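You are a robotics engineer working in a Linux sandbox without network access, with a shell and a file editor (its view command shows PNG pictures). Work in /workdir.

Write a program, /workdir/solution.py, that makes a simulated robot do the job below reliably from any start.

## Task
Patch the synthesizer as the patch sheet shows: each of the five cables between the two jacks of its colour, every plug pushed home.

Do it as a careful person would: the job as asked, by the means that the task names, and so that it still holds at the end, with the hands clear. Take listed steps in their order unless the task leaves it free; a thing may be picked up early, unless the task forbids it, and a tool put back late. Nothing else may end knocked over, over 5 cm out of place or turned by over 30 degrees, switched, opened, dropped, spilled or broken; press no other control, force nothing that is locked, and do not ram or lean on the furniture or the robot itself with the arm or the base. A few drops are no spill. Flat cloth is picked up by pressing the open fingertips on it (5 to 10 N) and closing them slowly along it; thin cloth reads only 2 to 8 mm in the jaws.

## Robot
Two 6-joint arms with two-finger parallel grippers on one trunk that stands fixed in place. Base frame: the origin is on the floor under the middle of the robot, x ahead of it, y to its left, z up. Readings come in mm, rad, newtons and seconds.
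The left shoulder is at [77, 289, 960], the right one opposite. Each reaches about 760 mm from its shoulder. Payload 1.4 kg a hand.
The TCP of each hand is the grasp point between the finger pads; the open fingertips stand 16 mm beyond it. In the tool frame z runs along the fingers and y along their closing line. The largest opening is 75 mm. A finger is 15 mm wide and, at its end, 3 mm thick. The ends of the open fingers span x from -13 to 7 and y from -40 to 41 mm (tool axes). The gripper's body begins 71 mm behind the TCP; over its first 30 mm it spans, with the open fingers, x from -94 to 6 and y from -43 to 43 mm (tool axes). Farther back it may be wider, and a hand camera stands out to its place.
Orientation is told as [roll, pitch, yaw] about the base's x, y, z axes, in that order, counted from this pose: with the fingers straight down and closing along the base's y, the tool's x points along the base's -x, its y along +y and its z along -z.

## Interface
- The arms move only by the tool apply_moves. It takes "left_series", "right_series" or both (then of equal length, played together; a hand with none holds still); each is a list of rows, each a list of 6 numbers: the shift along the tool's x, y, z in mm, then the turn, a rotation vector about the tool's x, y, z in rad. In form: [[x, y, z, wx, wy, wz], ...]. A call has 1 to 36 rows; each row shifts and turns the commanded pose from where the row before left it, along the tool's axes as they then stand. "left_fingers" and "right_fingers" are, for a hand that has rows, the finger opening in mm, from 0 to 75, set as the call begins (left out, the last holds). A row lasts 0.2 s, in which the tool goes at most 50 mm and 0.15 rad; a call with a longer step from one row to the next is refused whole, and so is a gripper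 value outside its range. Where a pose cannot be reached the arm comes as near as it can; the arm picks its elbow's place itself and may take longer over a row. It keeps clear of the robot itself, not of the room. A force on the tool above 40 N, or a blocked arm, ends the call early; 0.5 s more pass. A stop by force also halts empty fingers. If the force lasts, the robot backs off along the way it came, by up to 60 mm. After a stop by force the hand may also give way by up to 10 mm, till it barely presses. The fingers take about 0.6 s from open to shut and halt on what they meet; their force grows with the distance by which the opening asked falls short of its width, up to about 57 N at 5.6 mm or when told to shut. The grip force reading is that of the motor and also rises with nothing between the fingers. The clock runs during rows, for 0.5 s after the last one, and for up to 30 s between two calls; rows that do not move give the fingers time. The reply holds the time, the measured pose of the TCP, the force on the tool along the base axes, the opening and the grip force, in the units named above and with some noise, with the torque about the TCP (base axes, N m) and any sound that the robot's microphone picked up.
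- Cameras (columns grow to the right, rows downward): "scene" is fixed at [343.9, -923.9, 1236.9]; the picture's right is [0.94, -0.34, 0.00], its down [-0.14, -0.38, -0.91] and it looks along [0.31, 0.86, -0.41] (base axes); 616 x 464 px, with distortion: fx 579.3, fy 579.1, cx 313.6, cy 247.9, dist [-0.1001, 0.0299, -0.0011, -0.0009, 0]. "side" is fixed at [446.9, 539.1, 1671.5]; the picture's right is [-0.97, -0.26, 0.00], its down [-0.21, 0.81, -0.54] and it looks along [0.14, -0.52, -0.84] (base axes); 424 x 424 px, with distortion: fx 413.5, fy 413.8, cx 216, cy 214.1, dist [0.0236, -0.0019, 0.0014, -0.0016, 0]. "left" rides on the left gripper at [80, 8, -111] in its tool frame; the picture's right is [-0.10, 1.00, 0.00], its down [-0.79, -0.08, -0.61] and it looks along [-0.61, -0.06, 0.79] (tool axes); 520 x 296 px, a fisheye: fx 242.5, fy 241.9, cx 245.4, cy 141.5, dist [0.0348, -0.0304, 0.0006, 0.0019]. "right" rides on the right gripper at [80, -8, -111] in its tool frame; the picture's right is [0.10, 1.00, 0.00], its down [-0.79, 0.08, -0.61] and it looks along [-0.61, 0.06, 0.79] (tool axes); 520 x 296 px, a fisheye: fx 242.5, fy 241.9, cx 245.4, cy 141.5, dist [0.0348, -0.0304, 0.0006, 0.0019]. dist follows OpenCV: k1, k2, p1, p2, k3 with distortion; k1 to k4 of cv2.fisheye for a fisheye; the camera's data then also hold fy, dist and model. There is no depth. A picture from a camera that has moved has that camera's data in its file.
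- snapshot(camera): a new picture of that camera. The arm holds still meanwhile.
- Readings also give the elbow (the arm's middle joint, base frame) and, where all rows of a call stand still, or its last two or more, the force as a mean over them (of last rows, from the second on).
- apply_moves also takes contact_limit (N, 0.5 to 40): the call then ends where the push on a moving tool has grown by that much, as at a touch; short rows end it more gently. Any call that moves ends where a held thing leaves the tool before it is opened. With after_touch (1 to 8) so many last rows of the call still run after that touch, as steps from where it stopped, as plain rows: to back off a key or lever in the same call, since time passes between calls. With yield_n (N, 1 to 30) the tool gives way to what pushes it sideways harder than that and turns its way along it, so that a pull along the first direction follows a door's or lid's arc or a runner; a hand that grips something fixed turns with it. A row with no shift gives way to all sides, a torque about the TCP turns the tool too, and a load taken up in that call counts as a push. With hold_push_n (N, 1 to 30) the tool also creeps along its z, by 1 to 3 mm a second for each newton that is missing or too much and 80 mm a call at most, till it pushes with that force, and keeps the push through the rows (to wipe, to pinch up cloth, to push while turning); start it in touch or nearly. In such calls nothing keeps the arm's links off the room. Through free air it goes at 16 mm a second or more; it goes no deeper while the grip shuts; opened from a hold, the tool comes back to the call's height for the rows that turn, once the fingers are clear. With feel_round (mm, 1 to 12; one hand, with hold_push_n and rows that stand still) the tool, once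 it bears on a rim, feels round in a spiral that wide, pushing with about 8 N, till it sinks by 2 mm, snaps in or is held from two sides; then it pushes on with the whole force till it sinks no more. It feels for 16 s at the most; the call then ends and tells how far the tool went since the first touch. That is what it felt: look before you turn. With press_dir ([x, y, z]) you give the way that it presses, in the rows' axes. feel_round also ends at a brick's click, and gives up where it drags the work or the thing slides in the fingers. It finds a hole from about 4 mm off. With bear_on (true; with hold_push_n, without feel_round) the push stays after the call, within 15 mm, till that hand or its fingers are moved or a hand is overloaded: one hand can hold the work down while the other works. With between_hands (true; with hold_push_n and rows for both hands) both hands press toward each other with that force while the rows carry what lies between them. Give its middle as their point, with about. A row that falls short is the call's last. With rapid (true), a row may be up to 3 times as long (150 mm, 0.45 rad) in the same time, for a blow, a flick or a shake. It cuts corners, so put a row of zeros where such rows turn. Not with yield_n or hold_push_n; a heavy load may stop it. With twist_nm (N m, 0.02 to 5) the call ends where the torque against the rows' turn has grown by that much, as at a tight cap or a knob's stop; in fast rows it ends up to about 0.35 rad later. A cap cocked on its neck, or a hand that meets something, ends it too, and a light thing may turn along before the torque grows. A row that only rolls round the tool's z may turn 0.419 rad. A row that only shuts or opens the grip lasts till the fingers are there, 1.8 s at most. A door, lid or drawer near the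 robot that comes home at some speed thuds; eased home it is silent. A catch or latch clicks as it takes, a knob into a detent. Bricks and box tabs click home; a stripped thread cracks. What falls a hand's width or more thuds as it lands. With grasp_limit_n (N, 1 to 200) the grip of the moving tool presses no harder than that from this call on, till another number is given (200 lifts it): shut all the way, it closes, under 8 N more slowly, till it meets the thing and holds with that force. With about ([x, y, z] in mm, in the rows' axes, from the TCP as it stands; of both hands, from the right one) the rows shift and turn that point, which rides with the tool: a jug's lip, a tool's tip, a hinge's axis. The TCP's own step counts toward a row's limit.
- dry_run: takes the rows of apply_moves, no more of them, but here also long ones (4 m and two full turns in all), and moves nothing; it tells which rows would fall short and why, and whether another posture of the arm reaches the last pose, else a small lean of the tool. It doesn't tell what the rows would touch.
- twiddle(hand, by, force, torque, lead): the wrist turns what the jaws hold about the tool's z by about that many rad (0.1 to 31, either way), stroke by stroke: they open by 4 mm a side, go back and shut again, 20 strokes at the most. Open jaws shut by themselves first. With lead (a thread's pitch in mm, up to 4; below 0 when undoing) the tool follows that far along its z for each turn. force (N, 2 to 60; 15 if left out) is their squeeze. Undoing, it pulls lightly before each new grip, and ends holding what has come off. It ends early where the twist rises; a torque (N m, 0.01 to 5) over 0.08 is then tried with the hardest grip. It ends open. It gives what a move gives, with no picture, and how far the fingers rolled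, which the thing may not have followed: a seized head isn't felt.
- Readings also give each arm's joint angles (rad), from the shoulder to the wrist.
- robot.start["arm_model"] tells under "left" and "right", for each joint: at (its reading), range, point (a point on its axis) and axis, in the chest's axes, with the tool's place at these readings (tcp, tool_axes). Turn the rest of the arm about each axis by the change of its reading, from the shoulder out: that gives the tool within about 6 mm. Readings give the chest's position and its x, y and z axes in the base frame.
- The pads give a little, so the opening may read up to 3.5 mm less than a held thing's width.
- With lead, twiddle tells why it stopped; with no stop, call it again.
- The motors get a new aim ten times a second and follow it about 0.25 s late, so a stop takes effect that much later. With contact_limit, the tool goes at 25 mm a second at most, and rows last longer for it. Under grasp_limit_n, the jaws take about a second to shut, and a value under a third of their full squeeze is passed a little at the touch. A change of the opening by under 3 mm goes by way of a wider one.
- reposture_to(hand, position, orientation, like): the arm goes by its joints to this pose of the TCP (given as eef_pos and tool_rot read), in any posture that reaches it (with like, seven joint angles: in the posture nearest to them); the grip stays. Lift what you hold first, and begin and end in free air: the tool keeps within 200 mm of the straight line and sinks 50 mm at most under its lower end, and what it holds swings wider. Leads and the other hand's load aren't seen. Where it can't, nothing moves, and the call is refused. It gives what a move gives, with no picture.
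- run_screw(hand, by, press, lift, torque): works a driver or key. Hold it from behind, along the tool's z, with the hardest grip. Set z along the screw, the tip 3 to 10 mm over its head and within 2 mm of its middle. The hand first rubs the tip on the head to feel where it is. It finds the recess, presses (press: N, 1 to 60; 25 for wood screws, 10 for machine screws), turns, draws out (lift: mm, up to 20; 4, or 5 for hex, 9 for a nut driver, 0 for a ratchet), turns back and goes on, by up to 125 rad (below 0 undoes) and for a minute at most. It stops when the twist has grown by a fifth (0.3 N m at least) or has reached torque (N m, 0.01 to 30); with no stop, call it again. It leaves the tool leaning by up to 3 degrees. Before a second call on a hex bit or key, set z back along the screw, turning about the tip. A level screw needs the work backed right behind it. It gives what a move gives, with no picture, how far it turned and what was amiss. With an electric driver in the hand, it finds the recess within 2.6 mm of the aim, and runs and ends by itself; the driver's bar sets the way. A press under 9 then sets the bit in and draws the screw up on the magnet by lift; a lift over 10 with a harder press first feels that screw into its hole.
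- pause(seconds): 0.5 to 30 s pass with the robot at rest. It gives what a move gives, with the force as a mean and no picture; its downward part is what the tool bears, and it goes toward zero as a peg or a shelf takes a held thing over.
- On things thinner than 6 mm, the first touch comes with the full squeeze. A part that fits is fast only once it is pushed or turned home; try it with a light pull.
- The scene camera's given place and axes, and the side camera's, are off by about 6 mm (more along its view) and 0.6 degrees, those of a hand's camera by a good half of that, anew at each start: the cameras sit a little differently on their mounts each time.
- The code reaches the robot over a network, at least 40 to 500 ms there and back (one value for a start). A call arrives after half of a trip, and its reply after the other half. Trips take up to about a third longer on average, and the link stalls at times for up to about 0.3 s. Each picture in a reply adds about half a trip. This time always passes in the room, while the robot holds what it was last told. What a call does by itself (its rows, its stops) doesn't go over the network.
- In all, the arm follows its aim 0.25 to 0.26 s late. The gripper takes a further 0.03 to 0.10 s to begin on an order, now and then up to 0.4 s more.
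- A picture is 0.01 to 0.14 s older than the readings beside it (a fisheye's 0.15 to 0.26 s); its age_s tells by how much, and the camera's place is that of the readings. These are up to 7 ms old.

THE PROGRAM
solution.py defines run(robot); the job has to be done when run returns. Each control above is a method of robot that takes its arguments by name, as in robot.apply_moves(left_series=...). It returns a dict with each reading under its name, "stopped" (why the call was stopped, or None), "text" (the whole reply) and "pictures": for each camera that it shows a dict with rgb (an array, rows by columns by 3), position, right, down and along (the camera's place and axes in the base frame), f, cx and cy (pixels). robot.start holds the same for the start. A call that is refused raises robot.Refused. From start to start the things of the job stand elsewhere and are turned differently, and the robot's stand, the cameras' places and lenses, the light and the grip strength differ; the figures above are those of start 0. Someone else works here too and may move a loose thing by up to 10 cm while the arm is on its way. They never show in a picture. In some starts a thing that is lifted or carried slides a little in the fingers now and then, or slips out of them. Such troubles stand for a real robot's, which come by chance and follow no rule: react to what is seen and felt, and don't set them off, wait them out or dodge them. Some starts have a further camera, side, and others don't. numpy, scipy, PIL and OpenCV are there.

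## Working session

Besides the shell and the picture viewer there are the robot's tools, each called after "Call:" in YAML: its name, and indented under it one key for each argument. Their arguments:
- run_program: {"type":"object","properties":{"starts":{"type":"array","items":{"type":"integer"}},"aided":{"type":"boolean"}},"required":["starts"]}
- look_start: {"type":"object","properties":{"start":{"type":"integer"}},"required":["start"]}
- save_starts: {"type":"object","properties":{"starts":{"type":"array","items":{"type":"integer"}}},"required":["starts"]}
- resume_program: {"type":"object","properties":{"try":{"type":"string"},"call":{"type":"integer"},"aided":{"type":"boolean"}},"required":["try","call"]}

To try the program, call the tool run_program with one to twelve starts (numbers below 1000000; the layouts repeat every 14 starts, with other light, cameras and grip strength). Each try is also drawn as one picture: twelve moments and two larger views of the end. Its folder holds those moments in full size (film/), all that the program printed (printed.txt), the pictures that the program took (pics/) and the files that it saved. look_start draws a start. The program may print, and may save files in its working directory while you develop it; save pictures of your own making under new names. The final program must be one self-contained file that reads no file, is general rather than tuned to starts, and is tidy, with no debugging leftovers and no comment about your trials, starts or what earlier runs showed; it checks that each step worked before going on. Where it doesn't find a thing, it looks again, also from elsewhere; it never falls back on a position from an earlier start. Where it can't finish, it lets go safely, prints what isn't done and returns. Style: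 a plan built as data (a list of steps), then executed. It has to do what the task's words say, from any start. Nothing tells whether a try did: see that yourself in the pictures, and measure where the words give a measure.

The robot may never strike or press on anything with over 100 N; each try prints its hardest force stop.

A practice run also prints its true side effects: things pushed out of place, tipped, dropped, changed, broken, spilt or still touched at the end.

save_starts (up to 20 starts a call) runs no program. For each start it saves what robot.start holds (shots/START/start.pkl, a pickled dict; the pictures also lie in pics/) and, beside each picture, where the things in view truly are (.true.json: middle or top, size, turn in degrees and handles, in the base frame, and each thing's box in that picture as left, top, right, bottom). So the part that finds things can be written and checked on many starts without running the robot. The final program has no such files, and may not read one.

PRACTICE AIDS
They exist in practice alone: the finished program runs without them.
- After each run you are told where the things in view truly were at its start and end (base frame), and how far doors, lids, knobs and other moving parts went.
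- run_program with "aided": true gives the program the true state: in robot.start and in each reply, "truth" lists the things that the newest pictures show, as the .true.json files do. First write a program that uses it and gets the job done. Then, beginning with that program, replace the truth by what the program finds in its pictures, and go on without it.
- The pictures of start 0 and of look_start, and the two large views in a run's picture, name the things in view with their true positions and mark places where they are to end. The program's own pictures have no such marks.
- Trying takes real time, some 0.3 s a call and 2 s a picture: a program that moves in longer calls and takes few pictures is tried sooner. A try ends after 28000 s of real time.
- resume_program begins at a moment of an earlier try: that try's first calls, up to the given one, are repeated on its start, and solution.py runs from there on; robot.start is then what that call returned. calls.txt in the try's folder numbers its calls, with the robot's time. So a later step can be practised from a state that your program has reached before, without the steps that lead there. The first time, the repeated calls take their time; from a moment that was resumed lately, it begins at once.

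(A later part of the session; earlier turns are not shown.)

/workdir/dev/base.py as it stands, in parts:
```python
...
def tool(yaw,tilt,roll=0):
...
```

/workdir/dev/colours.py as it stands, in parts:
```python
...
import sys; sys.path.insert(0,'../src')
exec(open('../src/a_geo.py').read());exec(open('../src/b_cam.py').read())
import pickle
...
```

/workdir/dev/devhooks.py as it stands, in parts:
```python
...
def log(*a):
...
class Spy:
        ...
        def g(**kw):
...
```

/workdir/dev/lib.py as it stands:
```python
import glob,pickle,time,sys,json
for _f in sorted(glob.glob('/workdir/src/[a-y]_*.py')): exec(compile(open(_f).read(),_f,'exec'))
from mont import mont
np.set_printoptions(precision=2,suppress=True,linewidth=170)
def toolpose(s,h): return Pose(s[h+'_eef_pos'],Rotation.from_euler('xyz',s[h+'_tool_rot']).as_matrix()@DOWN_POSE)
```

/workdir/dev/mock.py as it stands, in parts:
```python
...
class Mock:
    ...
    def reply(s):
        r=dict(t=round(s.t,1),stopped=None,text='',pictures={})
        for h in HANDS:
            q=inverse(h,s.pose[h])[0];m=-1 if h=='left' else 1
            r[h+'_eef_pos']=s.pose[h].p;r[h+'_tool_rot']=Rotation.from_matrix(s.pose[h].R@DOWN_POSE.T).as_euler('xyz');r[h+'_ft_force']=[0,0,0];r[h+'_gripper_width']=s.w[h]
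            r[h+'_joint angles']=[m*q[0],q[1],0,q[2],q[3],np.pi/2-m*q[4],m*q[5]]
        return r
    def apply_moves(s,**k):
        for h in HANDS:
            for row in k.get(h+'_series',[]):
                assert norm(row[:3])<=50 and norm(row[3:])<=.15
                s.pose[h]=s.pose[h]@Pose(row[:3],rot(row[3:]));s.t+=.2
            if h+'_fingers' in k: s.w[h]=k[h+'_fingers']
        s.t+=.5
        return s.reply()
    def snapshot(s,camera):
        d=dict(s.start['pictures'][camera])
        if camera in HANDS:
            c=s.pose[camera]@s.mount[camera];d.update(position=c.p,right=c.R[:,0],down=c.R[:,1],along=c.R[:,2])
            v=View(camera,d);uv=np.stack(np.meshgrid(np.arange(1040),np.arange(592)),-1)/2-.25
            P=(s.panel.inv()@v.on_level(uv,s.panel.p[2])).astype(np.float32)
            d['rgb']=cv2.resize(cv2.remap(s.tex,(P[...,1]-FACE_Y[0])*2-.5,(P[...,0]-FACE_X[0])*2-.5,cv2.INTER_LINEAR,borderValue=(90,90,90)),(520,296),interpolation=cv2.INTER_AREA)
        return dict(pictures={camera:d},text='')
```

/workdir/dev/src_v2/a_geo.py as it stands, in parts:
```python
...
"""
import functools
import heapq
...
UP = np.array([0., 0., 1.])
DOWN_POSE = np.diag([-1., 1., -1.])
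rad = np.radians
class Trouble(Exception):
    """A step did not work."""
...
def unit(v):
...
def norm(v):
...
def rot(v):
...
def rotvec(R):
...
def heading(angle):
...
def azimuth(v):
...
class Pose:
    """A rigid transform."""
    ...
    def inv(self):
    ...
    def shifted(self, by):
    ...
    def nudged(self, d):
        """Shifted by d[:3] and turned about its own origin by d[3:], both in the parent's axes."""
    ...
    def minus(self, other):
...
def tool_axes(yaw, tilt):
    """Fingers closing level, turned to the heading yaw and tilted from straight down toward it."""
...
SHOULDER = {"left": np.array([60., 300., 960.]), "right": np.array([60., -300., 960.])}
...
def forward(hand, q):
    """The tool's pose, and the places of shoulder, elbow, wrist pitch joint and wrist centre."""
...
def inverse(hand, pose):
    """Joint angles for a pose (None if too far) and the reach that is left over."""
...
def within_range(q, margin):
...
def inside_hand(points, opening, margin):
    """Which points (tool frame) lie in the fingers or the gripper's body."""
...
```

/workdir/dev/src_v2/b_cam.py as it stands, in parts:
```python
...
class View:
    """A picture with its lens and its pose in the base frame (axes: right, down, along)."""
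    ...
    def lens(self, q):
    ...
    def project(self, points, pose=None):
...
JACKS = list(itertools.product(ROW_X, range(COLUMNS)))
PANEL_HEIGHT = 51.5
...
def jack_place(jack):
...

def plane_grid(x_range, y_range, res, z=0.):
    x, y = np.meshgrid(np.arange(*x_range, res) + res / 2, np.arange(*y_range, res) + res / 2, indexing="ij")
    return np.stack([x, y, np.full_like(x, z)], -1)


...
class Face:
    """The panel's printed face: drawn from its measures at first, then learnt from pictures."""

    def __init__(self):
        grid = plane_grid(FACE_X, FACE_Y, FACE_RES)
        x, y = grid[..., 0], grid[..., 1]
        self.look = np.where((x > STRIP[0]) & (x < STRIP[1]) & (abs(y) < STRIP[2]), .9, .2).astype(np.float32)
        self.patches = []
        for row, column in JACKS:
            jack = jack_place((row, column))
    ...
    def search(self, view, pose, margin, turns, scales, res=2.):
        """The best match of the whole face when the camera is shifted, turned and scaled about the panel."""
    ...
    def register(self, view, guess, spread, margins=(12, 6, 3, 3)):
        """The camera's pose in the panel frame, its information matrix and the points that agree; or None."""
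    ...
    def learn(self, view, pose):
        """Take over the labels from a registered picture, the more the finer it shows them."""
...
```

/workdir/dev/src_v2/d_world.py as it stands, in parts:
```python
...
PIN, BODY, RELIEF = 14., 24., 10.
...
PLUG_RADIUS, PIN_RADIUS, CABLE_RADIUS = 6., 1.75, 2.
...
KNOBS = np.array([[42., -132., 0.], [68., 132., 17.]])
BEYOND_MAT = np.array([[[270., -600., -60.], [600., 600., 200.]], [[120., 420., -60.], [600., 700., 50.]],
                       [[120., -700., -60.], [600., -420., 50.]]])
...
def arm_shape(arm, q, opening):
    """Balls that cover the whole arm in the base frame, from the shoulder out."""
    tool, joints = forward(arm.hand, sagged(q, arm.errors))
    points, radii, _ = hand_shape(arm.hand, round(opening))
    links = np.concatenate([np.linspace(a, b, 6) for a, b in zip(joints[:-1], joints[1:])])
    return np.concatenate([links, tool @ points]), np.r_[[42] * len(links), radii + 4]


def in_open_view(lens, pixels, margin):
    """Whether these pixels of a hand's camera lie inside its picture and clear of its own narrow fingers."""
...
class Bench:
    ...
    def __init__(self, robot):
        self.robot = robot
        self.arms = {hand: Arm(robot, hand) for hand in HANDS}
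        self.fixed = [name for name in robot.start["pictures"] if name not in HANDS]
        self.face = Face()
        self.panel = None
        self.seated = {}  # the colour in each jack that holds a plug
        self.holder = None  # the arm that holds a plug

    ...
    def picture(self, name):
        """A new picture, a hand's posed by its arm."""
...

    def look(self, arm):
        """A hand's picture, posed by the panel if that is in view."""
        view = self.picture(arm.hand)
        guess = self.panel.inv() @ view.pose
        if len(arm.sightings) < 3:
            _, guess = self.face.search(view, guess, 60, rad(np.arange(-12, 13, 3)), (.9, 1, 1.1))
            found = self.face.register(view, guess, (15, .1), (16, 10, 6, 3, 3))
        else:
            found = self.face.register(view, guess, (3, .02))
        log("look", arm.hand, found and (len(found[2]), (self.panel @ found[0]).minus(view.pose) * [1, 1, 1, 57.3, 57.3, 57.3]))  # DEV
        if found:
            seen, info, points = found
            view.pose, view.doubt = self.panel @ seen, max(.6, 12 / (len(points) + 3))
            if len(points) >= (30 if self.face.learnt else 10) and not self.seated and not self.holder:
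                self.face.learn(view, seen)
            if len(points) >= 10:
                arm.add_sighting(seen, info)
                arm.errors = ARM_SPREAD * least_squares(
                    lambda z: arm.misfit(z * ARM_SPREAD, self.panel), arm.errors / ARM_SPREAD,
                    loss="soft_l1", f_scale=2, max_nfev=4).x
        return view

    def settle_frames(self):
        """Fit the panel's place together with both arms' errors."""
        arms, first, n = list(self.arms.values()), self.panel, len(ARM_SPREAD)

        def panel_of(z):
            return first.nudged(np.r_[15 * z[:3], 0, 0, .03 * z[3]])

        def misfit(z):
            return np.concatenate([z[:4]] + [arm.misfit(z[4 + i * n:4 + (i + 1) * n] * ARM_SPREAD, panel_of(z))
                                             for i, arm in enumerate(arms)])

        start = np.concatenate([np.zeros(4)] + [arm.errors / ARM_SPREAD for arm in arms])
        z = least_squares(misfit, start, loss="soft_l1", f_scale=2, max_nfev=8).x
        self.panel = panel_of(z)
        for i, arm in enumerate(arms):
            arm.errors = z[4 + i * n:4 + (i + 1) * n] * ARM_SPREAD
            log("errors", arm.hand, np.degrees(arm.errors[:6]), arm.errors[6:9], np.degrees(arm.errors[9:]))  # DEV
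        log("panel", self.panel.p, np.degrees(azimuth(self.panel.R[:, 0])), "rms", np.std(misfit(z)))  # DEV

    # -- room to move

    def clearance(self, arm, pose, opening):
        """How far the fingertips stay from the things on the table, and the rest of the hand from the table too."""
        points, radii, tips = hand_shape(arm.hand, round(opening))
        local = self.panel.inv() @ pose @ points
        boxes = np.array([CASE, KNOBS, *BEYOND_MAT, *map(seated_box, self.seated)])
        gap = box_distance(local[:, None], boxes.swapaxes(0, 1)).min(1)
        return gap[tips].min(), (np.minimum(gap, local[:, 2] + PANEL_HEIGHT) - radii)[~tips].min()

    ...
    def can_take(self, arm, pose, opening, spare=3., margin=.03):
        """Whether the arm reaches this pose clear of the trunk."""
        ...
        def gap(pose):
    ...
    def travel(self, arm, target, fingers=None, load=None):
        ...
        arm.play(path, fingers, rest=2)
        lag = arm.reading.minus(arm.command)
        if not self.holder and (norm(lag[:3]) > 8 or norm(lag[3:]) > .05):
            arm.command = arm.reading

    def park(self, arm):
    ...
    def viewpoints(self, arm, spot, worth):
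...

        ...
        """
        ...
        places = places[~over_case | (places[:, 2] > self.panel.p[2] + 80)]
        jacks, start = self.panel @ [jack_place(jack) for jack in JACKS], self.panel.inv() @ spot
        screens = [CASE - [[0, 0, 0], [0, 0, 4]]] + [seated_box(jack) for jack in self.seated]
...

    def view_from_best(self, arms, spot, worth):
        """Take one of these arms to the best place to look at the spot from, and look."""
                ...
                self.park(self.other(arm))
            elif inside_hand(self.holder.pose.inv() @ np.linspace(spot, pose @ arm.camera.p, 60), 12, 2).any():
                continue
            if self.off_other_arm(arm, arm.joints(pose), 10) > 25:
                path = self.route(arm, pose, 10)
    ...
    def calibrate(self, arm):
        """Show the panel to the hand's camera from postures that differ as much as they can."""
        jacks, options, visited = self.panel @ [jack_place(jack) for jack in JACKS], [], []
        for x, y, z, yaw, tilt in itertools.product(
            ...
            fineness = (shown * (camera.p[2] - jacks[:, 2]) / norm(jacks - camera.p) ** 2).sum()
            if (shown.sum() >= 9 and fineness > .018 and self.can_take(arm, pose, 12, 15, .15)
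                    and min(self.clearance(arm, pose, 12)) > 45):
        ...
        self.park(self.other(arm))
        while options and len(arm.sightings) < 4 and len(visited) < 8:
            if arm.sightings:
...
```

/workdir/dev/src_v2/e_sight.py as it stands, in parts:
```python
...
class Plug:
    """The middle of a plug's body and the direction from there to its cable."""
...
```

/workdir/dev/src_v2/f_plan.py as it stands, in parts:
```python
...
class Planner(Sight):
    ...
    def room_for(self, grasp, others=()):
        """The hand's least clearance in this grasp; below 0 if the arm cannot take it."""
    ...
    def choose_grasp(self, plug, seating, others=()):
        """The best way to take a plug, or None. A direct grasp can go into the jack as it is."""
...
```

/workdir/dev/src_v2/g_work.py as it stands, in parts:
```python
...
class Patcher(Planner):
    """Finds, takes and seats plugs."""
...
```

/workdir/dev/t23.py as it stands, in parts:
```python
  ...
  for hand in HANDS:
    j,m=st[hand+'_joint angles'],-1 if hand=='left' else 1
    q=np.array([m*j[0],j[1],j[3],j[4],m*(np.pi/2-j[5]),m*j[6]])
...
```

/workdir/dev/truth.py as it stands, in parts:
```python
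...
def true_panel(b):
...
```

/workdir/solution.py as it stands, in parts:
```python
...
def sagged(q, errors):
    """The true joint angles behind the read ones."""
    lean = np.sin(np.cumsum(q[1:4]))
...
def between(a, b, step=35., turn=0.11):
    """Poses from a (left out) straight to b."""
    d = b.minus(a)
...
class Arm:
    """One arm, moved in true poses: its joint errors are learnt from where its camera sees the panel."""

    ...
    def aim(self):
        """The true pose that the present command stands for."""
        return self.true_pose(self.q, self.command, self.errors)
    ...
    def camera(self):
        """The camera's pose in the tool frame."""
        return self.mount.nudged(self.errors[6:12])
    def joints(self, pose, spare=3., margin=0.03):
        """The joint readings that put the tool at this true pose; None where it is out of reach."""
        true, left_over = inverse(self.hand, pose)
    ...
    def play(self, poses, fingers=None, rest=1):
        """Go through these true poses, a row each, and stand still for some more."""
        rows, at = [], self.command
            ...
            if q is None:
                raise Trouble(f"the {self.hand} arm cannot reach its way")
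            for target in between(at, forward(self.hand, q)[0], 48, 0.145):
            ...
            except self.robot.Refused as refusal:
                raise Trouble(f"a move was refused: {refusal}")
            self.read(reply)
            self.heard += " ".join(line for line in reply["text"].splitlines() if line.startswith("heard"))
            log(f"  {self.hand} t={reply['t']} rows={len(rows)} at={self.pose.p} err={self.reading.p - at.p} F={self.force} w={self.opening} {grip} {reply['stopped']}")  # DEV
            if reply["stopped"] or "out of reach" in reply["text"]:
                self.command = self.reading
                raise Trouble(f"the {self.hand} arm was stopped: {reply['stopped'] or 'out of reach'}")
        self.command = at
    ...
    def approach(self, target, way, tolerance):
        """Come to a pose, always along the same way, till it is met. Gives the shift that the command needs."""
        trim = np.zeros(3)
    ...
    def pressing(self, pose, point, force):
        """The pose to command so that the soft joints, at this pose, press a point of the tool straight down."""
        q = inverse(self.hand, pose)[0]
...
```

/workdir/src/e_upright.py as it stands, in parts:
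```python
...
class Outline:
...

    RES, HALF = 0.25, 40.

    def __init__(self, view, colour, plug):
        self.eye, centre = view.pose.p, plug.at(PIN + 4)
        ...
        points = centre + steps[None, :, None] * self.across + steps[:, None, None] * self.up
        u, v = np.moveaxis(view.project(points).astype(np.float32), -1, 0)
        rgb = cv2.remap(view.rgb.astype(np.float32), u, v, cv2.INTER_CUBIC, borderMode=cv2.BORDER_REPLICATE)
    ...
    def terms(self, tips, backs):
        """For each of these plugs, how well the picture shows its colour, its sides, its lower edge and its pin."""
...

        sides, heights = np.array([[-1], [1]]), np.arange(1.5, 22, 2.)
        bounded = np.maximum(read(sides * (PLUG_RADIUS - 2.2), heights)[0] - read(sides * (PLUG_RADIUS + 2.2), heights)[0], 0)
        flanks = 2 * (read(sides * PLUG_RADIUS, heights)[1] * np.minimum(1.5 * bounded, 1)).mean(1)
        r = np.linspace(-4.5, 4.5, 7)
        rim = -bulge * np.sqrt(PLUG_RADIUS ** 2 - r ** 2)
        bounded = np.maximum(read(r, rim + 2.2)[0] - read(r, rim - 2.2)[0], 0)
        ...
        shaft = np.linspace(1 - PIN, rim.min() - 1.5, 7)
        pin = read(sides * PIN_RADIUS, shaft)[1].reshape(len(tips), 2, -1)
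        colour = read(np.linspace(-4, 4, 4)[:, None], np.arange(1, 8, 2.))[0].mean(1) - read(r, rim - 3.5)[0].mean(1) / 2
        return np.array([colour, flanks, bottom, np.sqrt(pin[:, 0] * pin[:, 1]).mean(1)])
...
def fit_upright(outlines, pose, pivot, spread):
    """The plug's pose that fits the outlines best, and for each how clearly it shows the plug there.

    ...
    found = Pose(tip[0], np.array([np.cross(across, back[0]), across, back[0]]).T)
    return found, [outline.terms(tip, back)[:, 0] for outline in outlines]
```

```bash
cd /workdir; python3 - <<'E'
import re
p='src/e_upright.py';s=open(p).read()
s=s.replace("    RES, HALF = 0.25, 40.\n","    RES, HALF = 0.25, 40.\n    GRIP_RADIUS, SHAFT_RADIUS = 5.2, 1.5\n")
s=s.replace("sides * (PLUG_RADIUS - 2.2)","sides * (radius - 2.2)").replace("sides * (PLUG_RADIUS + 2.2)","sides * (radius + 2.2)").replace("read(sides * PLUG_RADIUS, heights)","read(sides * radius, heights)")
s=s.replace("sides, heights = np.array([[-1], [1]]), np.arange(1.5, 22, 2.)","radius, sides, heights = self.GRIP_RADIUS, np.array([[-1], [1]]), np.arange(1.5, 22, 2.)")
s=s.replace("np.linspace(-4.5, 4.5, 7)","np.linspace(-4, 4, 7)").replace("np.sqrt(PLUG_RADIUS ** 2 - r ** 2)","np.sqrt(radius ** 2 - r ** 2)").replace("sides * PIN_RADIUS","sides * self.SHAFT_RADIUS").replace("np.linspace(-4, 4, 4)","np.linspace(-3, 3, 4)")
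open(p,'w').write(s)
E
cat > src/c_arm.py <<'E'

# ---------------------------------------------------------------- arms

# What is unknown about an arm: six joint offsets, the camera's seat (six numbers), the sag of three joints,
# and a shift of the whole arm.
ARM_SPREAD = np.r_[rad([.4, .4, .3, 3.2, 3.2, 3.2]), [3.] * 3, [rad(.35)] * 3, [rad(.35)] * 3, [2.5] * 3]
ZEROED_AT = np.array([0, .4, 1.5, np.pi - 1.9, 0, 0])  # the posture in which the offsets do not shift the tool
PLAY = np.diag([.6] * 3 + [rad(.2)] * 3) ** 2
STIFFNESS = 1000 * np.array([250., 400., 250., 14., 17., 17.])  # of the joints, in N mm a rad
STILL = [0.] * 6


def tool_reading(reply, hand):
    turn = Rotation.from_euler("xyz", reply[hand + "_tool_rot"]).as_matrix()
    return Pose(reply[hand + "_eef_pos"], turn @ DOWN_POSE)


def sagged(q, errors):
    """The true joint angles behind the read ones."""
    lean = np.sin(np.cumsum(q[1:4]))
    load = np.array([lean @ [1, .7, .3], lean @ [0, .7, .3], lean[2]])
    return q + errors[:6] + np.r_[0, errors[12:15] * load, 0, 0]


def arm_shift(errors):
    wrist = np.r_[0, 0, 0, errors[3:6]]
    return forward("left", ZEROED_AT)[0].p - forward("left", ZEROED_AT + wrist)[0].p + errors[15:]


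def between(a, b, step=35., turn=0.11):
    """Poses from a (left out) straight to b."""
    d = b.minus(a)
    n = max(1, int(np.ceil(max(norm(d[:3]) / step, norm(d[3:]) / turn))))
    return [a.nudged(d * (i + 1) / n) for i in range(n)]


class Arm:
    """One arm, moved in true poses: its joint errors are learnt from where its camera sees the panel."""

    def __init__(self, robot, hand):
        self.robot, self.hand = robot, hand
        self.sightings, self.heard = [], ""
        self.believe(np.zeros(len(ARM_SPREAD)))
        self.read(robot.start)
        self.lens = View(hand, robot.start["pictures"][hand])
        self.mount = self.reading.inv() @ self.lens.given
        self.reset_command()

    def believe(self, errors):
        self.errors, self.shift = errors, arm_shift(errors)

    def read(self, reply):
        hand = self.hand
        self.angles = j = [float(angle) for angle in reply[hand + "_joint angles"]]
        mirror = -1 if hand == "left" else 1
        self.q = np.array([mirror * j[0], j[1], j[3], j[4], mirror * (np.pi / 2 - j[5]), mirror * j[6]])
        self.reading = tool_reading(reply, hand)
        self.force = np.array(reply[hand + "_ft_force"], float)  # DEV
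        self.opening = reply[hand + "_gripper_width"]

    def reset_command(self):
        """Make the place where the hand is its command, from which the next rows count."""
        self.command = self.reading
        turn = Rotation.from_matrix(self.reading.R @ DOWN_POSE.T).as_euler("xyz")
        with contextlib.suppress(self.robot.Refused):
            self.read(self.robot.reposture_to(hand=self.hand, position=self.reading.p.tolist(),
                                              orientation=turn.tolist(), like=self.angles))

    def true_pose(self, q, reading, errors, shift):
        return (forward(self.hand, sagged(q, errors))[0] @ forward(self.hand, q)[0].inv() @ reading).shifted(shift)

    @property
    def pose(self):
        return self.true_pose(self.q, self.reading, self.errors, self.shift)

    @property
    def aim(self):
        """The true pose that the present command stands for."""
        return self.true_pose(self.q, self.command, self.errors, self.shift)

    @property
    def camera(self):
        """The camera's pose in the tool frame."""
        return self.mount.nudged(self.errors[6:12])

    def joints(self, pose, spare=3., margin=0.03):
        """The joint readings that put the tool at this true pose; None where it is out of reach."""
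        model, left_over = inverse(self.hand, pose.shifted(-self.shift))
        if model is None or left_over < spare:
            return None
        real, left_over = inverse(self.hand, pose)
        if left_over < spare or not within_range(real, margin):
            return None
        q = 2 * model - sagged(model, self.errors)
        q += model - sagged(q, self.errors)
        return q if within_range(q, margin) and q[2] > 0.24 + 3 * margin else None

    def misfit(self, errors, drift=Pose()):
        """How far the pictures disagree with these errors, in units of their uncertainty, if the panel drifts so."""
        camera, shift = self.mount.nudged(errors[6:12]), arm_shift(errors)
        return np.concatenate([errors / ARM_SPREAD] + [
            weight @ ((drift @ panel).inv() @ self.true_pose(q, reading, errors, shift) @ camera).minus(seen)
            for q, reading, panel, seen, weight in self.sightings])

    def add_sighting(self, panel, seen, info):
        """Learn from a picture that was taken from the pose seen in the panel frame."""
        weight = np.linalg.cholesky(np.linalg.inv(np.linalg.inv(info + 1e-4 * np.eye(6)) + PLAY)).T
        self.sightings = self.sightings[:6] + self.sightings[6:][-14:] + [[self.q, self.reading, panel, seen, weight]]
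        self.believe(ARM_SPREAD * least_squares(lambda z: self.misfit(z * ARM_SPREAD), self.errors / ARM_SPREAD,
                                                loss="soft_l1", f_scale=2, max_nfev=4).x)

    def play(self, poses, fingers=None, rest=1):
        """Go through these true poses, a row each, and stand still for some more."""
        rows, at = [], self.command
        for pose in poses:
            q = self.joints(pose, -3, -.02)
            if q is None:
                raise Trouble(f"the {self.hand} arm cannot reach its way")
            for target in between(at, forward(self.hand, q)[0], 48, 0.145):
                rows.append([float(v) for v in np.r_[(target.p - at.p) @ at.R, rotvec(at.R.T @ target.R)]])
                at = target
        rows += [STILL] * rest
        grip = {} if fingers is None else {self.hand + "_fingers": float(fingers)}
        for first in range(0, len(rows), 36):
            try:
                reply = self.robot.apply_moves(**{self.hand + "_series": rows[first:first + 36]}, **grip)
            except self.robot.Refused as refusal:
                self.reset_command()
                raise Trouble(f"a move was refused: {refusal}")
            self.read(reply)
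            self.heard += " ".join(line for line in reply["text"].splitlines() if line.startswith("heard"))
            log(f"  {self.hand} t={reply['t']} rows={len(rows)} at={self.pose.p} err={self.reading.p - at.p} F={self.force} w={self.opening} {grip} {reply['stopped']}")  # DEV
            if "commanded pose is now the measured one" in reply["text"]:
                self.command = self.reading
            elif reply["stopped"] or "out of reach" in reply["text"]:
                self.reset_command()
            else:
                continue
            raise Trouble(f"the {self.hand} arm was stopped: {reply['stopped'] or 'out of reach'}")
        self.command = at

    def line(self, target, step=35., **options):
        self.play(between(self.aim, target, step), **options)

    def grip(self, opening):
        self.play([], fingers=opening, rest=5)

    def approach(self, target, way, tolerance, trim=0.):
        """Come to a pose, always along the same way, till it is met. Gives the shift that the command needs."""
        for _ in range(3):
            lead_in = between(self.aim, target.shifted(trim + 12 * way), 15)
            self.play(lead_in + [target.shifted(trim + d * way) for d in (8, 5, 2, 0)], rest=2)
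            error = target.p - self.pose.p
            trim = trim + .8 * error
            if norm(error - way * (error @ way)) < tolerance:
                break
        return trim

    def pressing(self, pose, point, force):
        """The pose to command so that the soft joints, at this pose, press a point of the tool straight down."""
        q = inverse(self.hand, pose)[0]
        if q is None:
            raise Trouble(f"the {self.hand} arm cannot reach its way")
        heights = [(forward(self.hand, q + d)[0] @ point)[2] for d in np.vstack([np.zeros(6), 1e-4 * np.eye(6)])]
        bend = -force * (np.array(heights[1:]) - heights[0]) / 1e-4 / STIFFNESS
        poses = (forward(self.hand, q + share * bend)[0] for share in (1, .7, .4))
        return next((bent for bent in poses if self.joints(bent, 0, 0) is not None), pose)
E
sed -i 's/^import functools/import contextlib\nimport functools/' src/a_geo.py
cat dev/t14.py; cat dev/t24.py
```

```text
from mock import *
import lib
lib.log=lambda *a:print('     ',*a)
PL={'green':[(-53,-218),(-53,-262)],'blue':[(-53,-313),(-53,-357)],'purple':[(165,-78),(209,-78)],'yellow':[(-53,218),(-53,262)],'red':[(-53,313),(-53,357)]}
ORDER=[('green',('OUT',4)),('green',('IN',3)),('blue',('OUT',3)),('blue',('IN',4)),('purple',('IN',5)),('purple',('OUT',2)),('yellow',('OUT',0)),('yellow',('IN',0)),('red',('OUT',1)),('red',('IN',2))]
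for st in map(int,sys.argv[1:]):
    m=Mock(st);b=Patcher(m);b.panel=m.panel.shifted(1.5*UP);P=b.panel
    print('start',st,P.p,round(np.degrees(azimuth(P.R[:,0]))))
    for k,(c,j) in enumerate(ORDER):
        t=time.time();s=b.seating_costs(j);print('  ',c,j,{h:{l:round(float(v),1) for (hh,l),v in s.items() if hh==h} for h in HANDS})
        pl=Plug(P@[*PL[c][k%2],6-PANEL_HEIGHT],P.R@([0,1,0] if c=='purple' else [1,0,0]))
        g=b.choose_grasp(pl,s)
        if g and not g.direct: b.choose_stage(g,s,None,np.zeros((0,3)))
        print('      time',round(time.time()-t,1));b.seated[j]=c
from offline import *
import lib
lib.log=lambda *a:None
A={}
for run in sorted(glob.glob('/workdir/runs/012*')):
    b=bench(run,3);P=None
    for n in range(1,20):
        if not os.path.exists(f'{run}/v/{n:03d}.pkl'): break
        v=load(run,n)
        for t in v.d['truth'] or []:
            if 'synth' in t['name']: P=Pose(np.array(t['centre'])+[0,0,18.5],rot([0,0,rad(t['yaw']+90)]))@Pose([-2,0,0])
        if not v.fisheye: continue
        Pb=Pose(*v.d['panel']);g=b.face.search(v,Pb.inv()@v.pose,40,rad(np.arange(-9,10,3)),(.93,1,1.07))[1] if n<10 else Pb.inv()@v.pose
        f=b.face.register(v,g,(10,.06),(16,10,6,3,3));a=v.d['arms'][v.name]
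        if f and len(f[2])>=15:
            rd=Pose(*a['reading']);mount=rd.inv()@v.given
            A.setdefault((run.split('start')[1],v.name),[]).append(dict(n=n,q=a['q'],reading=(rd.p,rd.R),mount=(mount.p,mount.R),seen=(f[0].p,f[0].R),info=f[1],np=len(f[2]),P=(P.p,P.R)))
pickle.dump(A,open('sight012.pkl','wb'))
```

```bash
cd /workdir/dev; python3 - <<'E'
s=open('mock.py').read()
s=s.replace("    def snapshot(s,camera):","""    def reposture_to(s,hand,position,orientation,like=None):
        s.pose[hand]=Pose(position,Rotation.from_euler('xyz',orientation).as_matrix()@DOWN_POSE);return s.reply()
    def snapshot(s,camera):""")
open('mock.py','w').write(s)
E
cat > t29.py <<'E'
from mock import *
import lib
lib.log=lambda *a:None
def hairpin(o,a,n):
    pts=[o+a*s+n*sg*(22-6*max(0,s-100)/60) for sg in (-1,1) for s in np.arange(35,165,10)]
    tg=[a]*len(pts)
    for ph in rad(np.arange(-90,91,22.5)):
        pts.append(o+a*(170+16*np.cos(ph))+n*16*np.sin(ph));tg.append(-a*np.sin(ph)+n*np.cos(ph))
    return np.array(pts),np.array(tg)
X,Y=np.eye(3)[:2];Z=2-PANEL_HEIGHT
for st in range(14):
    m=Mock(st);b=Patcher(m);b.panel=m.panel.shifted(1.5*UP);P=b.panel
    print('start',st,P.p,round(np.degrees(azimuth(P.R[:,0]))))
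    cab={'purple':(np.array([187,-78,Z]),Y,X)}
    if st==8: cab.update(yellow=(np.array([-53,240,Z]),X,Y),red=(np.array([-53,335,Z]),X,Y))
    if st==12: cab.update(green=(np.array([-53,-240,Z]),X,Y),blue=(np.array([-53,-335,Z]),X,Y))
    for c,(o,a,n) in cab.items():
        pts,tg=hairpin(o,a,n);best=[]
        for p,t in zip(pts,tg):
          for hand,arm in b.arms.items():
            w=P@p;out=azimuth(w-SHOULDER[hand])
            for yaw in out+rad(np.arange(-60,61,7.5)):
                skew=np.degrees(np.arcsin(abs(np.cross(heading(yaw),P.R@t)[2])))
                if skew>50: continue
                for tilt in rad(np.arange(0,60,4)):
                    R=tool_axes(yaw,tilt);pose=Pose(w-2*UP-R@[6,0,16],R)
                    if b.can_take(arm,pose,24,0,.02):
                        sp=inverse(hand,pose)[1];room=b.clearance(arm,pose,24)[1]
                        best.append((min(sp,room,25)-skew/10,hand,p[:2],round(np.degrees(yaw)),round(np.degrees(tilt)),round(skew),round(sp),round(room)))
        print('   ',c,'pinch',max(best,key=lambda x:x[0],default=None))
        for sg in (-1,1):
            pl=Plug(P@(o+sg*22*n+4*UP),P.R@a);g=b.choose_grasp(pl,{})
            if g: print('         plug',sg,g.arm.hand,'lean %.0f roll %.0f skew %.0f bite %.1f room %.0f spare %.0f'%(*np.degrees([g.lean,g.roll,g.skew]),g.bite,b.room_for(g),inverse(g.arm.hand,g.tool)[1]))
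E
time python3 t29.py
```

```text
start 0 [526.   -5.  795.5] 0
    purple pinch (np.float64(7.104051303376231), 'left', array([187., 108.]), -39, 52, 39, 12, 11)
         plug -1 right lean 130 roll -20 skew -12 bite 3.1 room 7 spare 3
         plug 1 right lean 140 roll -25 skew -24 bite 2.4 room 15 spare 4Traceback (most recent call last):
  File "/workdir/dev/t29.py", line 12, in <module>
    m=Mock(st);b=Patcher(m);b.panel=m.panel.shifted(1.5*UP);P=b.panel
                                    ^^^^^^^
AttributeError: 'Mock' object has no attribute 'panel'

real	0m2.123s
user	0m2.130s
sys	0m0.092s
```

```bash
cd /workdir/dev; python3 - <<'E'
s=open('mock.py').read()
s=s.replace("        s.tex=","        if not hasattr(s,'panel'): s.panel=Pose([523,-50,794])\n        s.tex=")
open('mock.py','w').write(s)
E
time python3 t29.py | sed 's/np.float64//; s/array//'
```

```text
start 0 [526.   -5.  795.5] 0
    purple pinch ((7.104051303376231), 'left', ([187., 108.]), -39, 52, 39, 12, 11)
         plug -1 right lean 130 roll -20 skew -12 bite 3.1 room 7 spare 3
         plug 1 right lean 140 roll -25 skew -24 bite 2.4 room 15 spare 4
start 1 [523.  -50.  795.5] 0
    purple pinch ((4.305639408658511), 'left', ([187., 108.]), -35, 52, 35, 8, 9)
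         plug -1 right lean 140 roll -5 skew -24 bite 5.2 room 8 spare 3
         plug 1 right lean 120 roll -35 skew 0 bite 1.0 room 18 spare 3
start 2 [523.  -50.  795.5] 0
    purple pinch ((4.305639408658511), 'left', ([187., 108.]), -35, 52, 35, 8, 9)
         plug -1 right lean 140 roll -5 skew -24 bite 5.2 room 8 spare 3
         plug 1 right lean 120 roll -35 skew 0 bite 1.0 room 18 spare 3
start 3 [520.  -44.  795.5] 0
    purple pinch ((5.324195976556492), 'left', ([193.1, 106.8]), -35, 52, 12, 7, 10)
         plug -1 right lean 140 roll -5 skew -24 bite 5.2 room 8 spare 6
         plug 1 right lean 120 roll -35 skew 0 bite 1.0 room 18 spare 5
start 4 [521.  -48.  795.5] 1
    purple pinch ((7.12494962201002), 'left', ([187., 108.]), -35, 52, 36, 13, 11)
         plug -1 right lean 120 roll -25 skew 0 bite 2.4 room 10 spare 7
         plug 1 right lean -100 roll -35 skew -12 bite 1.0 room 12 spare 6
start 5 [522.  -48.  795.5] 1
    purple pinch ((7.0668256989523455), 'left', ([187., 108.]), -35, 52, 36, 12, 11)
         plug -1 right lean 120 roll -25 skew 0 bite 2.4 room 10 spare 7
         plug 1 right lean -100 roll -35 skew -12 bite 1.0 room 12 spare 5
start 6 [528.  -87.  795.5] 1
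    purple pinch ((-0.6177552779422089), 'left', ([193.1, 106.8]), -30, 56, 9, 3, 0)
         plug -1 right lean 120 roll -25 skew 0 bite 2.4 room 10 spare 6
         plug 1 right lean -100 roll -35 skew -12 bite 1.0 room 12 spare 6
start 7 [523.  -50.  795.5] 0
    purple pinch ((4.305639408658511), 'left', ([187., 108.]), -35, 52, 35, 8, 9)
         plug -1 right lean 140 roll -5 skew -24 bite 5.2 room 8 spare 3
         plug 1 right lean 120 roll -35 skew 0 bite 1.0 room 18 spare 3
start 8 [463.6 100.4 795.5] -44
    purple pinch ((24.872384383234007), 'right', ([167.5,  47. ]), 45, 44, 1, 32, 32)
         plug -1 right lean 100 roll 0 skew 0 bite 6.0 room 40 spare 11
         plug 1 right lean 110 roll 0 skew 0 bite 6.0 room 12 spare 36
    yellow pinch ((24.91361009913728), 'left', ([-18., 262.]), -45, 32, 1, 27, 46)
         plug -1 left lean 130 roll 0 skew 0 bite 6.0 room 15 spare 110
         plug 1 left lean 110 roll 0 skew 0 bite 6.0 room 44 spare 16
    red pinch ((24.741954078764866), 'left', ([-18., 313.]), -41, 44, 3, 25, 32)
         plug -1 left lean 120 roll 0 skew 0 bite 6.0 room 41 spare 4
         plug 1 left lean 140 roll 0 skew 0 bite 6.0 room 10 spare 12
start 9 [526.  -48.  795.5] 1
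    purple pinch ((5.027222989670149), 'left', ([187., 108.]), -35, 52, 36, 9, 10)
         plug -1 right lean 130 roll -25 skew 0 bite 2.4 room 10 spare 4
         plug 1 right lean 120 roll -35 skew -12 bite 1.0 room 18 spare 4
start 10 [526.   55.9 795.5] 3
    purple pinch ((14.353212674378758), 'left', ([193.1, 106.8]), -34, 48, 14, 16, 16)
start 11 [ 523.  -150.   795.5] 0
    purple pinch ((-0.18129048288643856), 'right', ([165.5,  27. ]), 61, 52, 29, 3, 3)
         plug -1 right lean -80 roll -25 skew 0 bite 2.4 room 9 spare 12
         plug 1 right lean -80 roll -35 skew 0 bite 1.0 room 24 spare 9
start 12 [466.6 -94.4 795.5] 45
    purple pinch ((24.909855877701986), 'left', ([165., -43.]), -44, 44, 1, 40, 32)
         plug -1 left lean -40 roll 0 skew 0 bite 6.0 room 10 spare 31
         plug 1 left lean -40 roll 0 skew 0 bite 6.0 room 10 spare 15
    green pinch ((24.924853662150504), 'right', ([ -18., -262.]), 46, 36, 1, 33, 44)
         plug -1 right lean 110 roll 0 skew 0 bite 6.0 room 44 spare 10
         plug 1 right lean 130 roll 0 skew 0 bite 6.0 room 15 spare 103
    blue pinch ((24.053072408837487), 'right', ([  -8., -313.]), 36, 44, 9, 25, 32)
         plug -1 right lean 140 roll 0 skew 0 bite 6.0 room 10 spare 6
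         plug 1 right lean 130 roll 0 skew 0 bite 6.0 room 35 spare 23
start 13 [523.  -50.  795.5] 0
    purple pinch ((4.305639408658511), 'left', ([187., 108.]), -35, 52, 35, 8, 9)
         plug -1 right lean 140 roll -5 skew -24 bite 5.2 room 8 spare 3
         plug 1 right lean 120 roll -35 skew 0 bite 1.0 room 18 spare 3
real	0m21.231s
user	0m21.215s
sys	0m0.208s
```

```bash
cd /workdir; python3 - <<'E'
p='src/d_world.py';s=open(p).read()
def rep(a,b,cnt=1):
    global s
    assert s.count(a)>=1,a
    s=s.replace(a,b)
rep("tool, joints = forward(arm.hand, sagged(q, arm.errors))\n","tool, joints = forward(arm.hand, sagged(q, arm.errors))\n    tool, joints = tool.shifted(arm.shift), joints + np.outer([0, .5, 1, 1], arm.shift)\n")
a=s.index("    def look(self, arm):");b=s.index("    # -- room to move")
s=s[:a]+'''    def look(self, arm):
        """A hand's picture, posed by the panel if that is in view. It shows also if the synthesizer has been moved."""
        view = self.picture(arm.hand)
        guess, found = self.panel.inv() @ view.pose, None

        def drift():
            """Where the picture puts the panel, against where it is thought to be: along the table, and otherwise."""
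            d = (view.pose @ found[0].inv()).minus(self.panel)
            return max(norm(d[:2]), 150 * abs(d[5])), max(abs(d[2]), 150 * norm(d[3:5]))

        if self.calibrated:
            found = self.face.register(view, guess, (3, .02))
        if found is None or max(drift()) > 5:
            found = None
            if in_open_view(view, view.project(self.panel @ JACK_PLACES), 10).sum() > 5:
                margin, turns, scales = (120, range(-30, 31, 3), [1]) if self.calibrated else (60, range(-12, 13, 3), (.9, 1, 1.1))
                _, guess = self.face.search(view, guess, margin, rad(turns), scales)
                found = self.face.register(view, guess, (15, .1), (16, 10, 6, 3, 3))
            if found and self.calibrated and max(drift()) > 5:
                log("DRIFT", drift(), len(found[2]))  # DEV
                if len(found[2]) < 16 or drift()[1] > 7:
                    return view
                if drift()[0] > 6:
                    moved = view.pose @ found[0].inv()
                    self.panel = Pose([*moved.p[:2], self.panel.p[2]], rot([0, 0, azimuth(moved.R[:, 0])]))
        log("look", arm.hand, found and (len(found[2]), (view.pose @ found[0].inv()).minus(self.panel) * [1, 1, 1, 57.3, 57.3, 57.3]))  # DEV
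        if found:
            seen, info, points = found
            view.pose, view.doubt = self.panel @ seen, max(.6, 12 / (len(points) + 3))
            if len(points) >= (30 if self.face.learnt else 10) and not self.seated and not self.holder:
                self.face.learn(view, seen)
            if len(points) >= 10:
                arm.add_sighting(self.panel, seen, info)
        return view

    def settle_frames(self):
        """Fit the panel's place together with both arms' errors."""
        arms, n = list(self.arms.values()), len(ARM_SPREAD)

        def drift(z):
            return self.panel.nudged(np.r_[20 * z[:3], 0, 0, .04 * z[3]]) @ self.panel.inv()

        def misfit(z):
            return np.concatenate([z[:4]] + [arm.misfit(z[4 + i * n:4 + (i + 1) * n] * ARM_SPREAD, drift(z))
                                             for i, arm in enumerate(arms)])

        start = np.concatenate([np.zeros(4)] + [arm.errors / ARM_SPREAD for arm in arms])
        z = least_squares(misfit, start, loss="soft_l1", f_scale=2, max_nfev=15).x
        log("rms", np.std(misfit(z)))  # DEV
        shift = drift(z)
        for i, arm in enumerate(arms):
            arm.believe(z[4 + i * n:4 + (i + 1) * n] * ARM_SPREAD)
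            for sighting in arm.sightings:
                sighting[2] = shift @ sighting[2]
            log("errors", arm.hand, np.degrees(arm.errors[:6]), arm.errors[6:9], np.degrees(arm.errors[9:15]), arm.errors[15:], arm.shift)  # DEV
        self.panel, self.calibrated = shift @ self.panel, True
        log("panel", self.panel.p, np.degrees(azimuth(self.panel.R[:, 0])), "TRUE", true_panel(self) and true_panel(self).p)  # DEV

'''+s[b:]
rep("        self.panel = None\n","        self.panel, self.calibrated = None, False\n")
rep("        return gap[tips].min(), (np.minimum(gap, local[:, 2] + PANEL_HEIGHT) - radii)[~tips].min()",
"        height = local[:, 2] + PANEL_HEIGHT + MAT_THICKNESS * (local[:, 0] < MAT[0, 0] - 12)\n        return gap[tips].min(), (np.minimum(gap, height) - radii)[~tips].min()")
rep("BEYOND_MAT = np","MAT, MAT_THICKNESS = np.array([[-95., -400.], [260., 400.]]), 6.\nBEYOND_MAT = np")
rep('''        lag = arm.reading.minus(arm.command)
        if not self.holder and (norm(lag[:3]) > 8 or norm(lag[3:]) > .05):
            arm.command = arm.reading
''','''        if norm(arm.reading.p - arm.command.p) > 25:
            arm.reset_command()
            raise Trouble(f"something holds the {arm.hand} arm back")
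''')
rep("jacks, start = self.panel @ [jack_place(jack) for jack in JACKS], self.panel.inv() @ spot","jacks, start = self.panel @ JACK_PLACES, self.panel.inv() @ spot")
rep("jacks, options, visited = self.panel @ [jack_place(jack) for jack in JACKS], [], []","jacks, options, visited = self.panel @ JACK_PLACES, [], []")
rep('''            elif inside_hand(self.holder.pose.inv() @ np.linspace(spot, pose @ arm.camera.p, 60), 12, 2).any():
                continue
''','''            elif not self.sees_past_holder(arm, pose @ arm.camera, spot):
                continue
''')
rep('''    def view_from_best(self''','''    def sees_past_holder(self, arm, camera, spot):
        """Whether the hand that holds a plug leaves the spot and enough of the panel in this camera's view."""
        points = np.vstack([spot, self.panel @ JACK_PLACES])
        lines = self.holder.pose.inv() @ np.linspace(points, camera.p, 60)
        shown = in_open_view(arm.lens, arm.lens.project(points, camera), 15) & ~inside_hand(lines, 12, 2).any(0)
        return shown[0] and shown.sum() > 5

    def view_from_best(self''')
rep("len(arm.sightings) < 4 and len(visited) < 8","len(arm.sightings) < 5 and len(visited) < 9")
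rep("self.can_take(arm, pose, 12, 15, .15)","self.can_take(arm, pose, 12, 25, .17)")
open(p,'w').write(s)

p='src/b_cam.py';s=open(p).read()
rep('''def plane_grid(''','''JACK_PLACES = np.array([jack_place(jack) for jack in JACKS])


def plane_grid(''')
open(p,'w').write(s)

p='src/e_upright.py';s=open(p).read()
a=s.index("    def __init__");b=s.index("        u, v = np.moveaxis")
s=s[:a]+'''    def __init__(self, view, colour, frame, expected):
        """The plug's expected pose, and all later ones, are given in this frame."""
        self.view, self.eye, centre = view, frame.inv() @ view.pose.p, expected @ [0, 0, PIN + 4]
        self.distance, self.along = norm(centre - self.eye), unit(centre - self.eye)
        self.across = unit(np.cross(self.along, expected.R[:, 2]))
        self.up = np.cross(self.across, self.along)
        steps = np.arange(-self.HALF, self.HALF, self.RES)
        points = frame @ (centre + steps[None, :, None] * self.across + steps[:, None, None] * self.up)
'''+s[b:]
rep('''    return found, [outline.terms(tip, back)[:, 0] for outline in outlines]''','''    terms = [outline.terms(tip, back)[:, 0] for outline in outlines]
    log("   terms", *np.round(100 * np.array(terms)))  # DEV
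    return found, [colour > .2 and flanks + bottom > .3 for colour, flanks, bottom, _ in terms]''')
rep("and for each how clearly it shows the plug there","and for each whether it shows the plug there")
open(p,'w').write(s)
E
grep -n "cpu" runs/011_start2/log.txt; grep -n "^look" runs/011_start2/log.txt | cut -c1-100 | sed -n 1,12p
```

```text
1126:cpu 93.77816103100001
6:look left (12, array([2.5, 5.3, 5.7, 2.4, 3.1, 2.6]))
9:look left (46, array([-0.3, -6.5, -3.4,  0.2,  2.1,  0.3]))
12:look left (44, array([ 9.7, -3.3,  5.1, -1.2, -1.2, -0.1]))
15:look left (42, array([ 4.7, -2.1,  1.4, -0.3, -0.2,  0.1]))
19:look right (46, array([-3.6, -4.5,  4.2, -2.9, -0.2,  2.8]))
22:look right (46, array([-1.2, -0.6,  5.3,  0. , -0. , -0.2]))
25:look right (46, array([ 2. , -1.2, -0.6,  0.6, -0.6,  0.1]))
28:look right (45, array([ 0.1,  2.7, -2. , -0.4,  0.1, -0.1]))
35:look left (17, array([ 2.9, -3.1,  1.4, -0.3, -1. , -0.1]))
38:look left (40, array([-2.8, -2.8, -1.2,  0.1,  0.6,  0.2]))
42:look right (26, array([-0.8, -0.4, -0.8, -0.1, -0. , -0.1]))
46:look left (22, array([ 1.7,  6.3,  2.4, -0. , -0.6,  0.1]))
```

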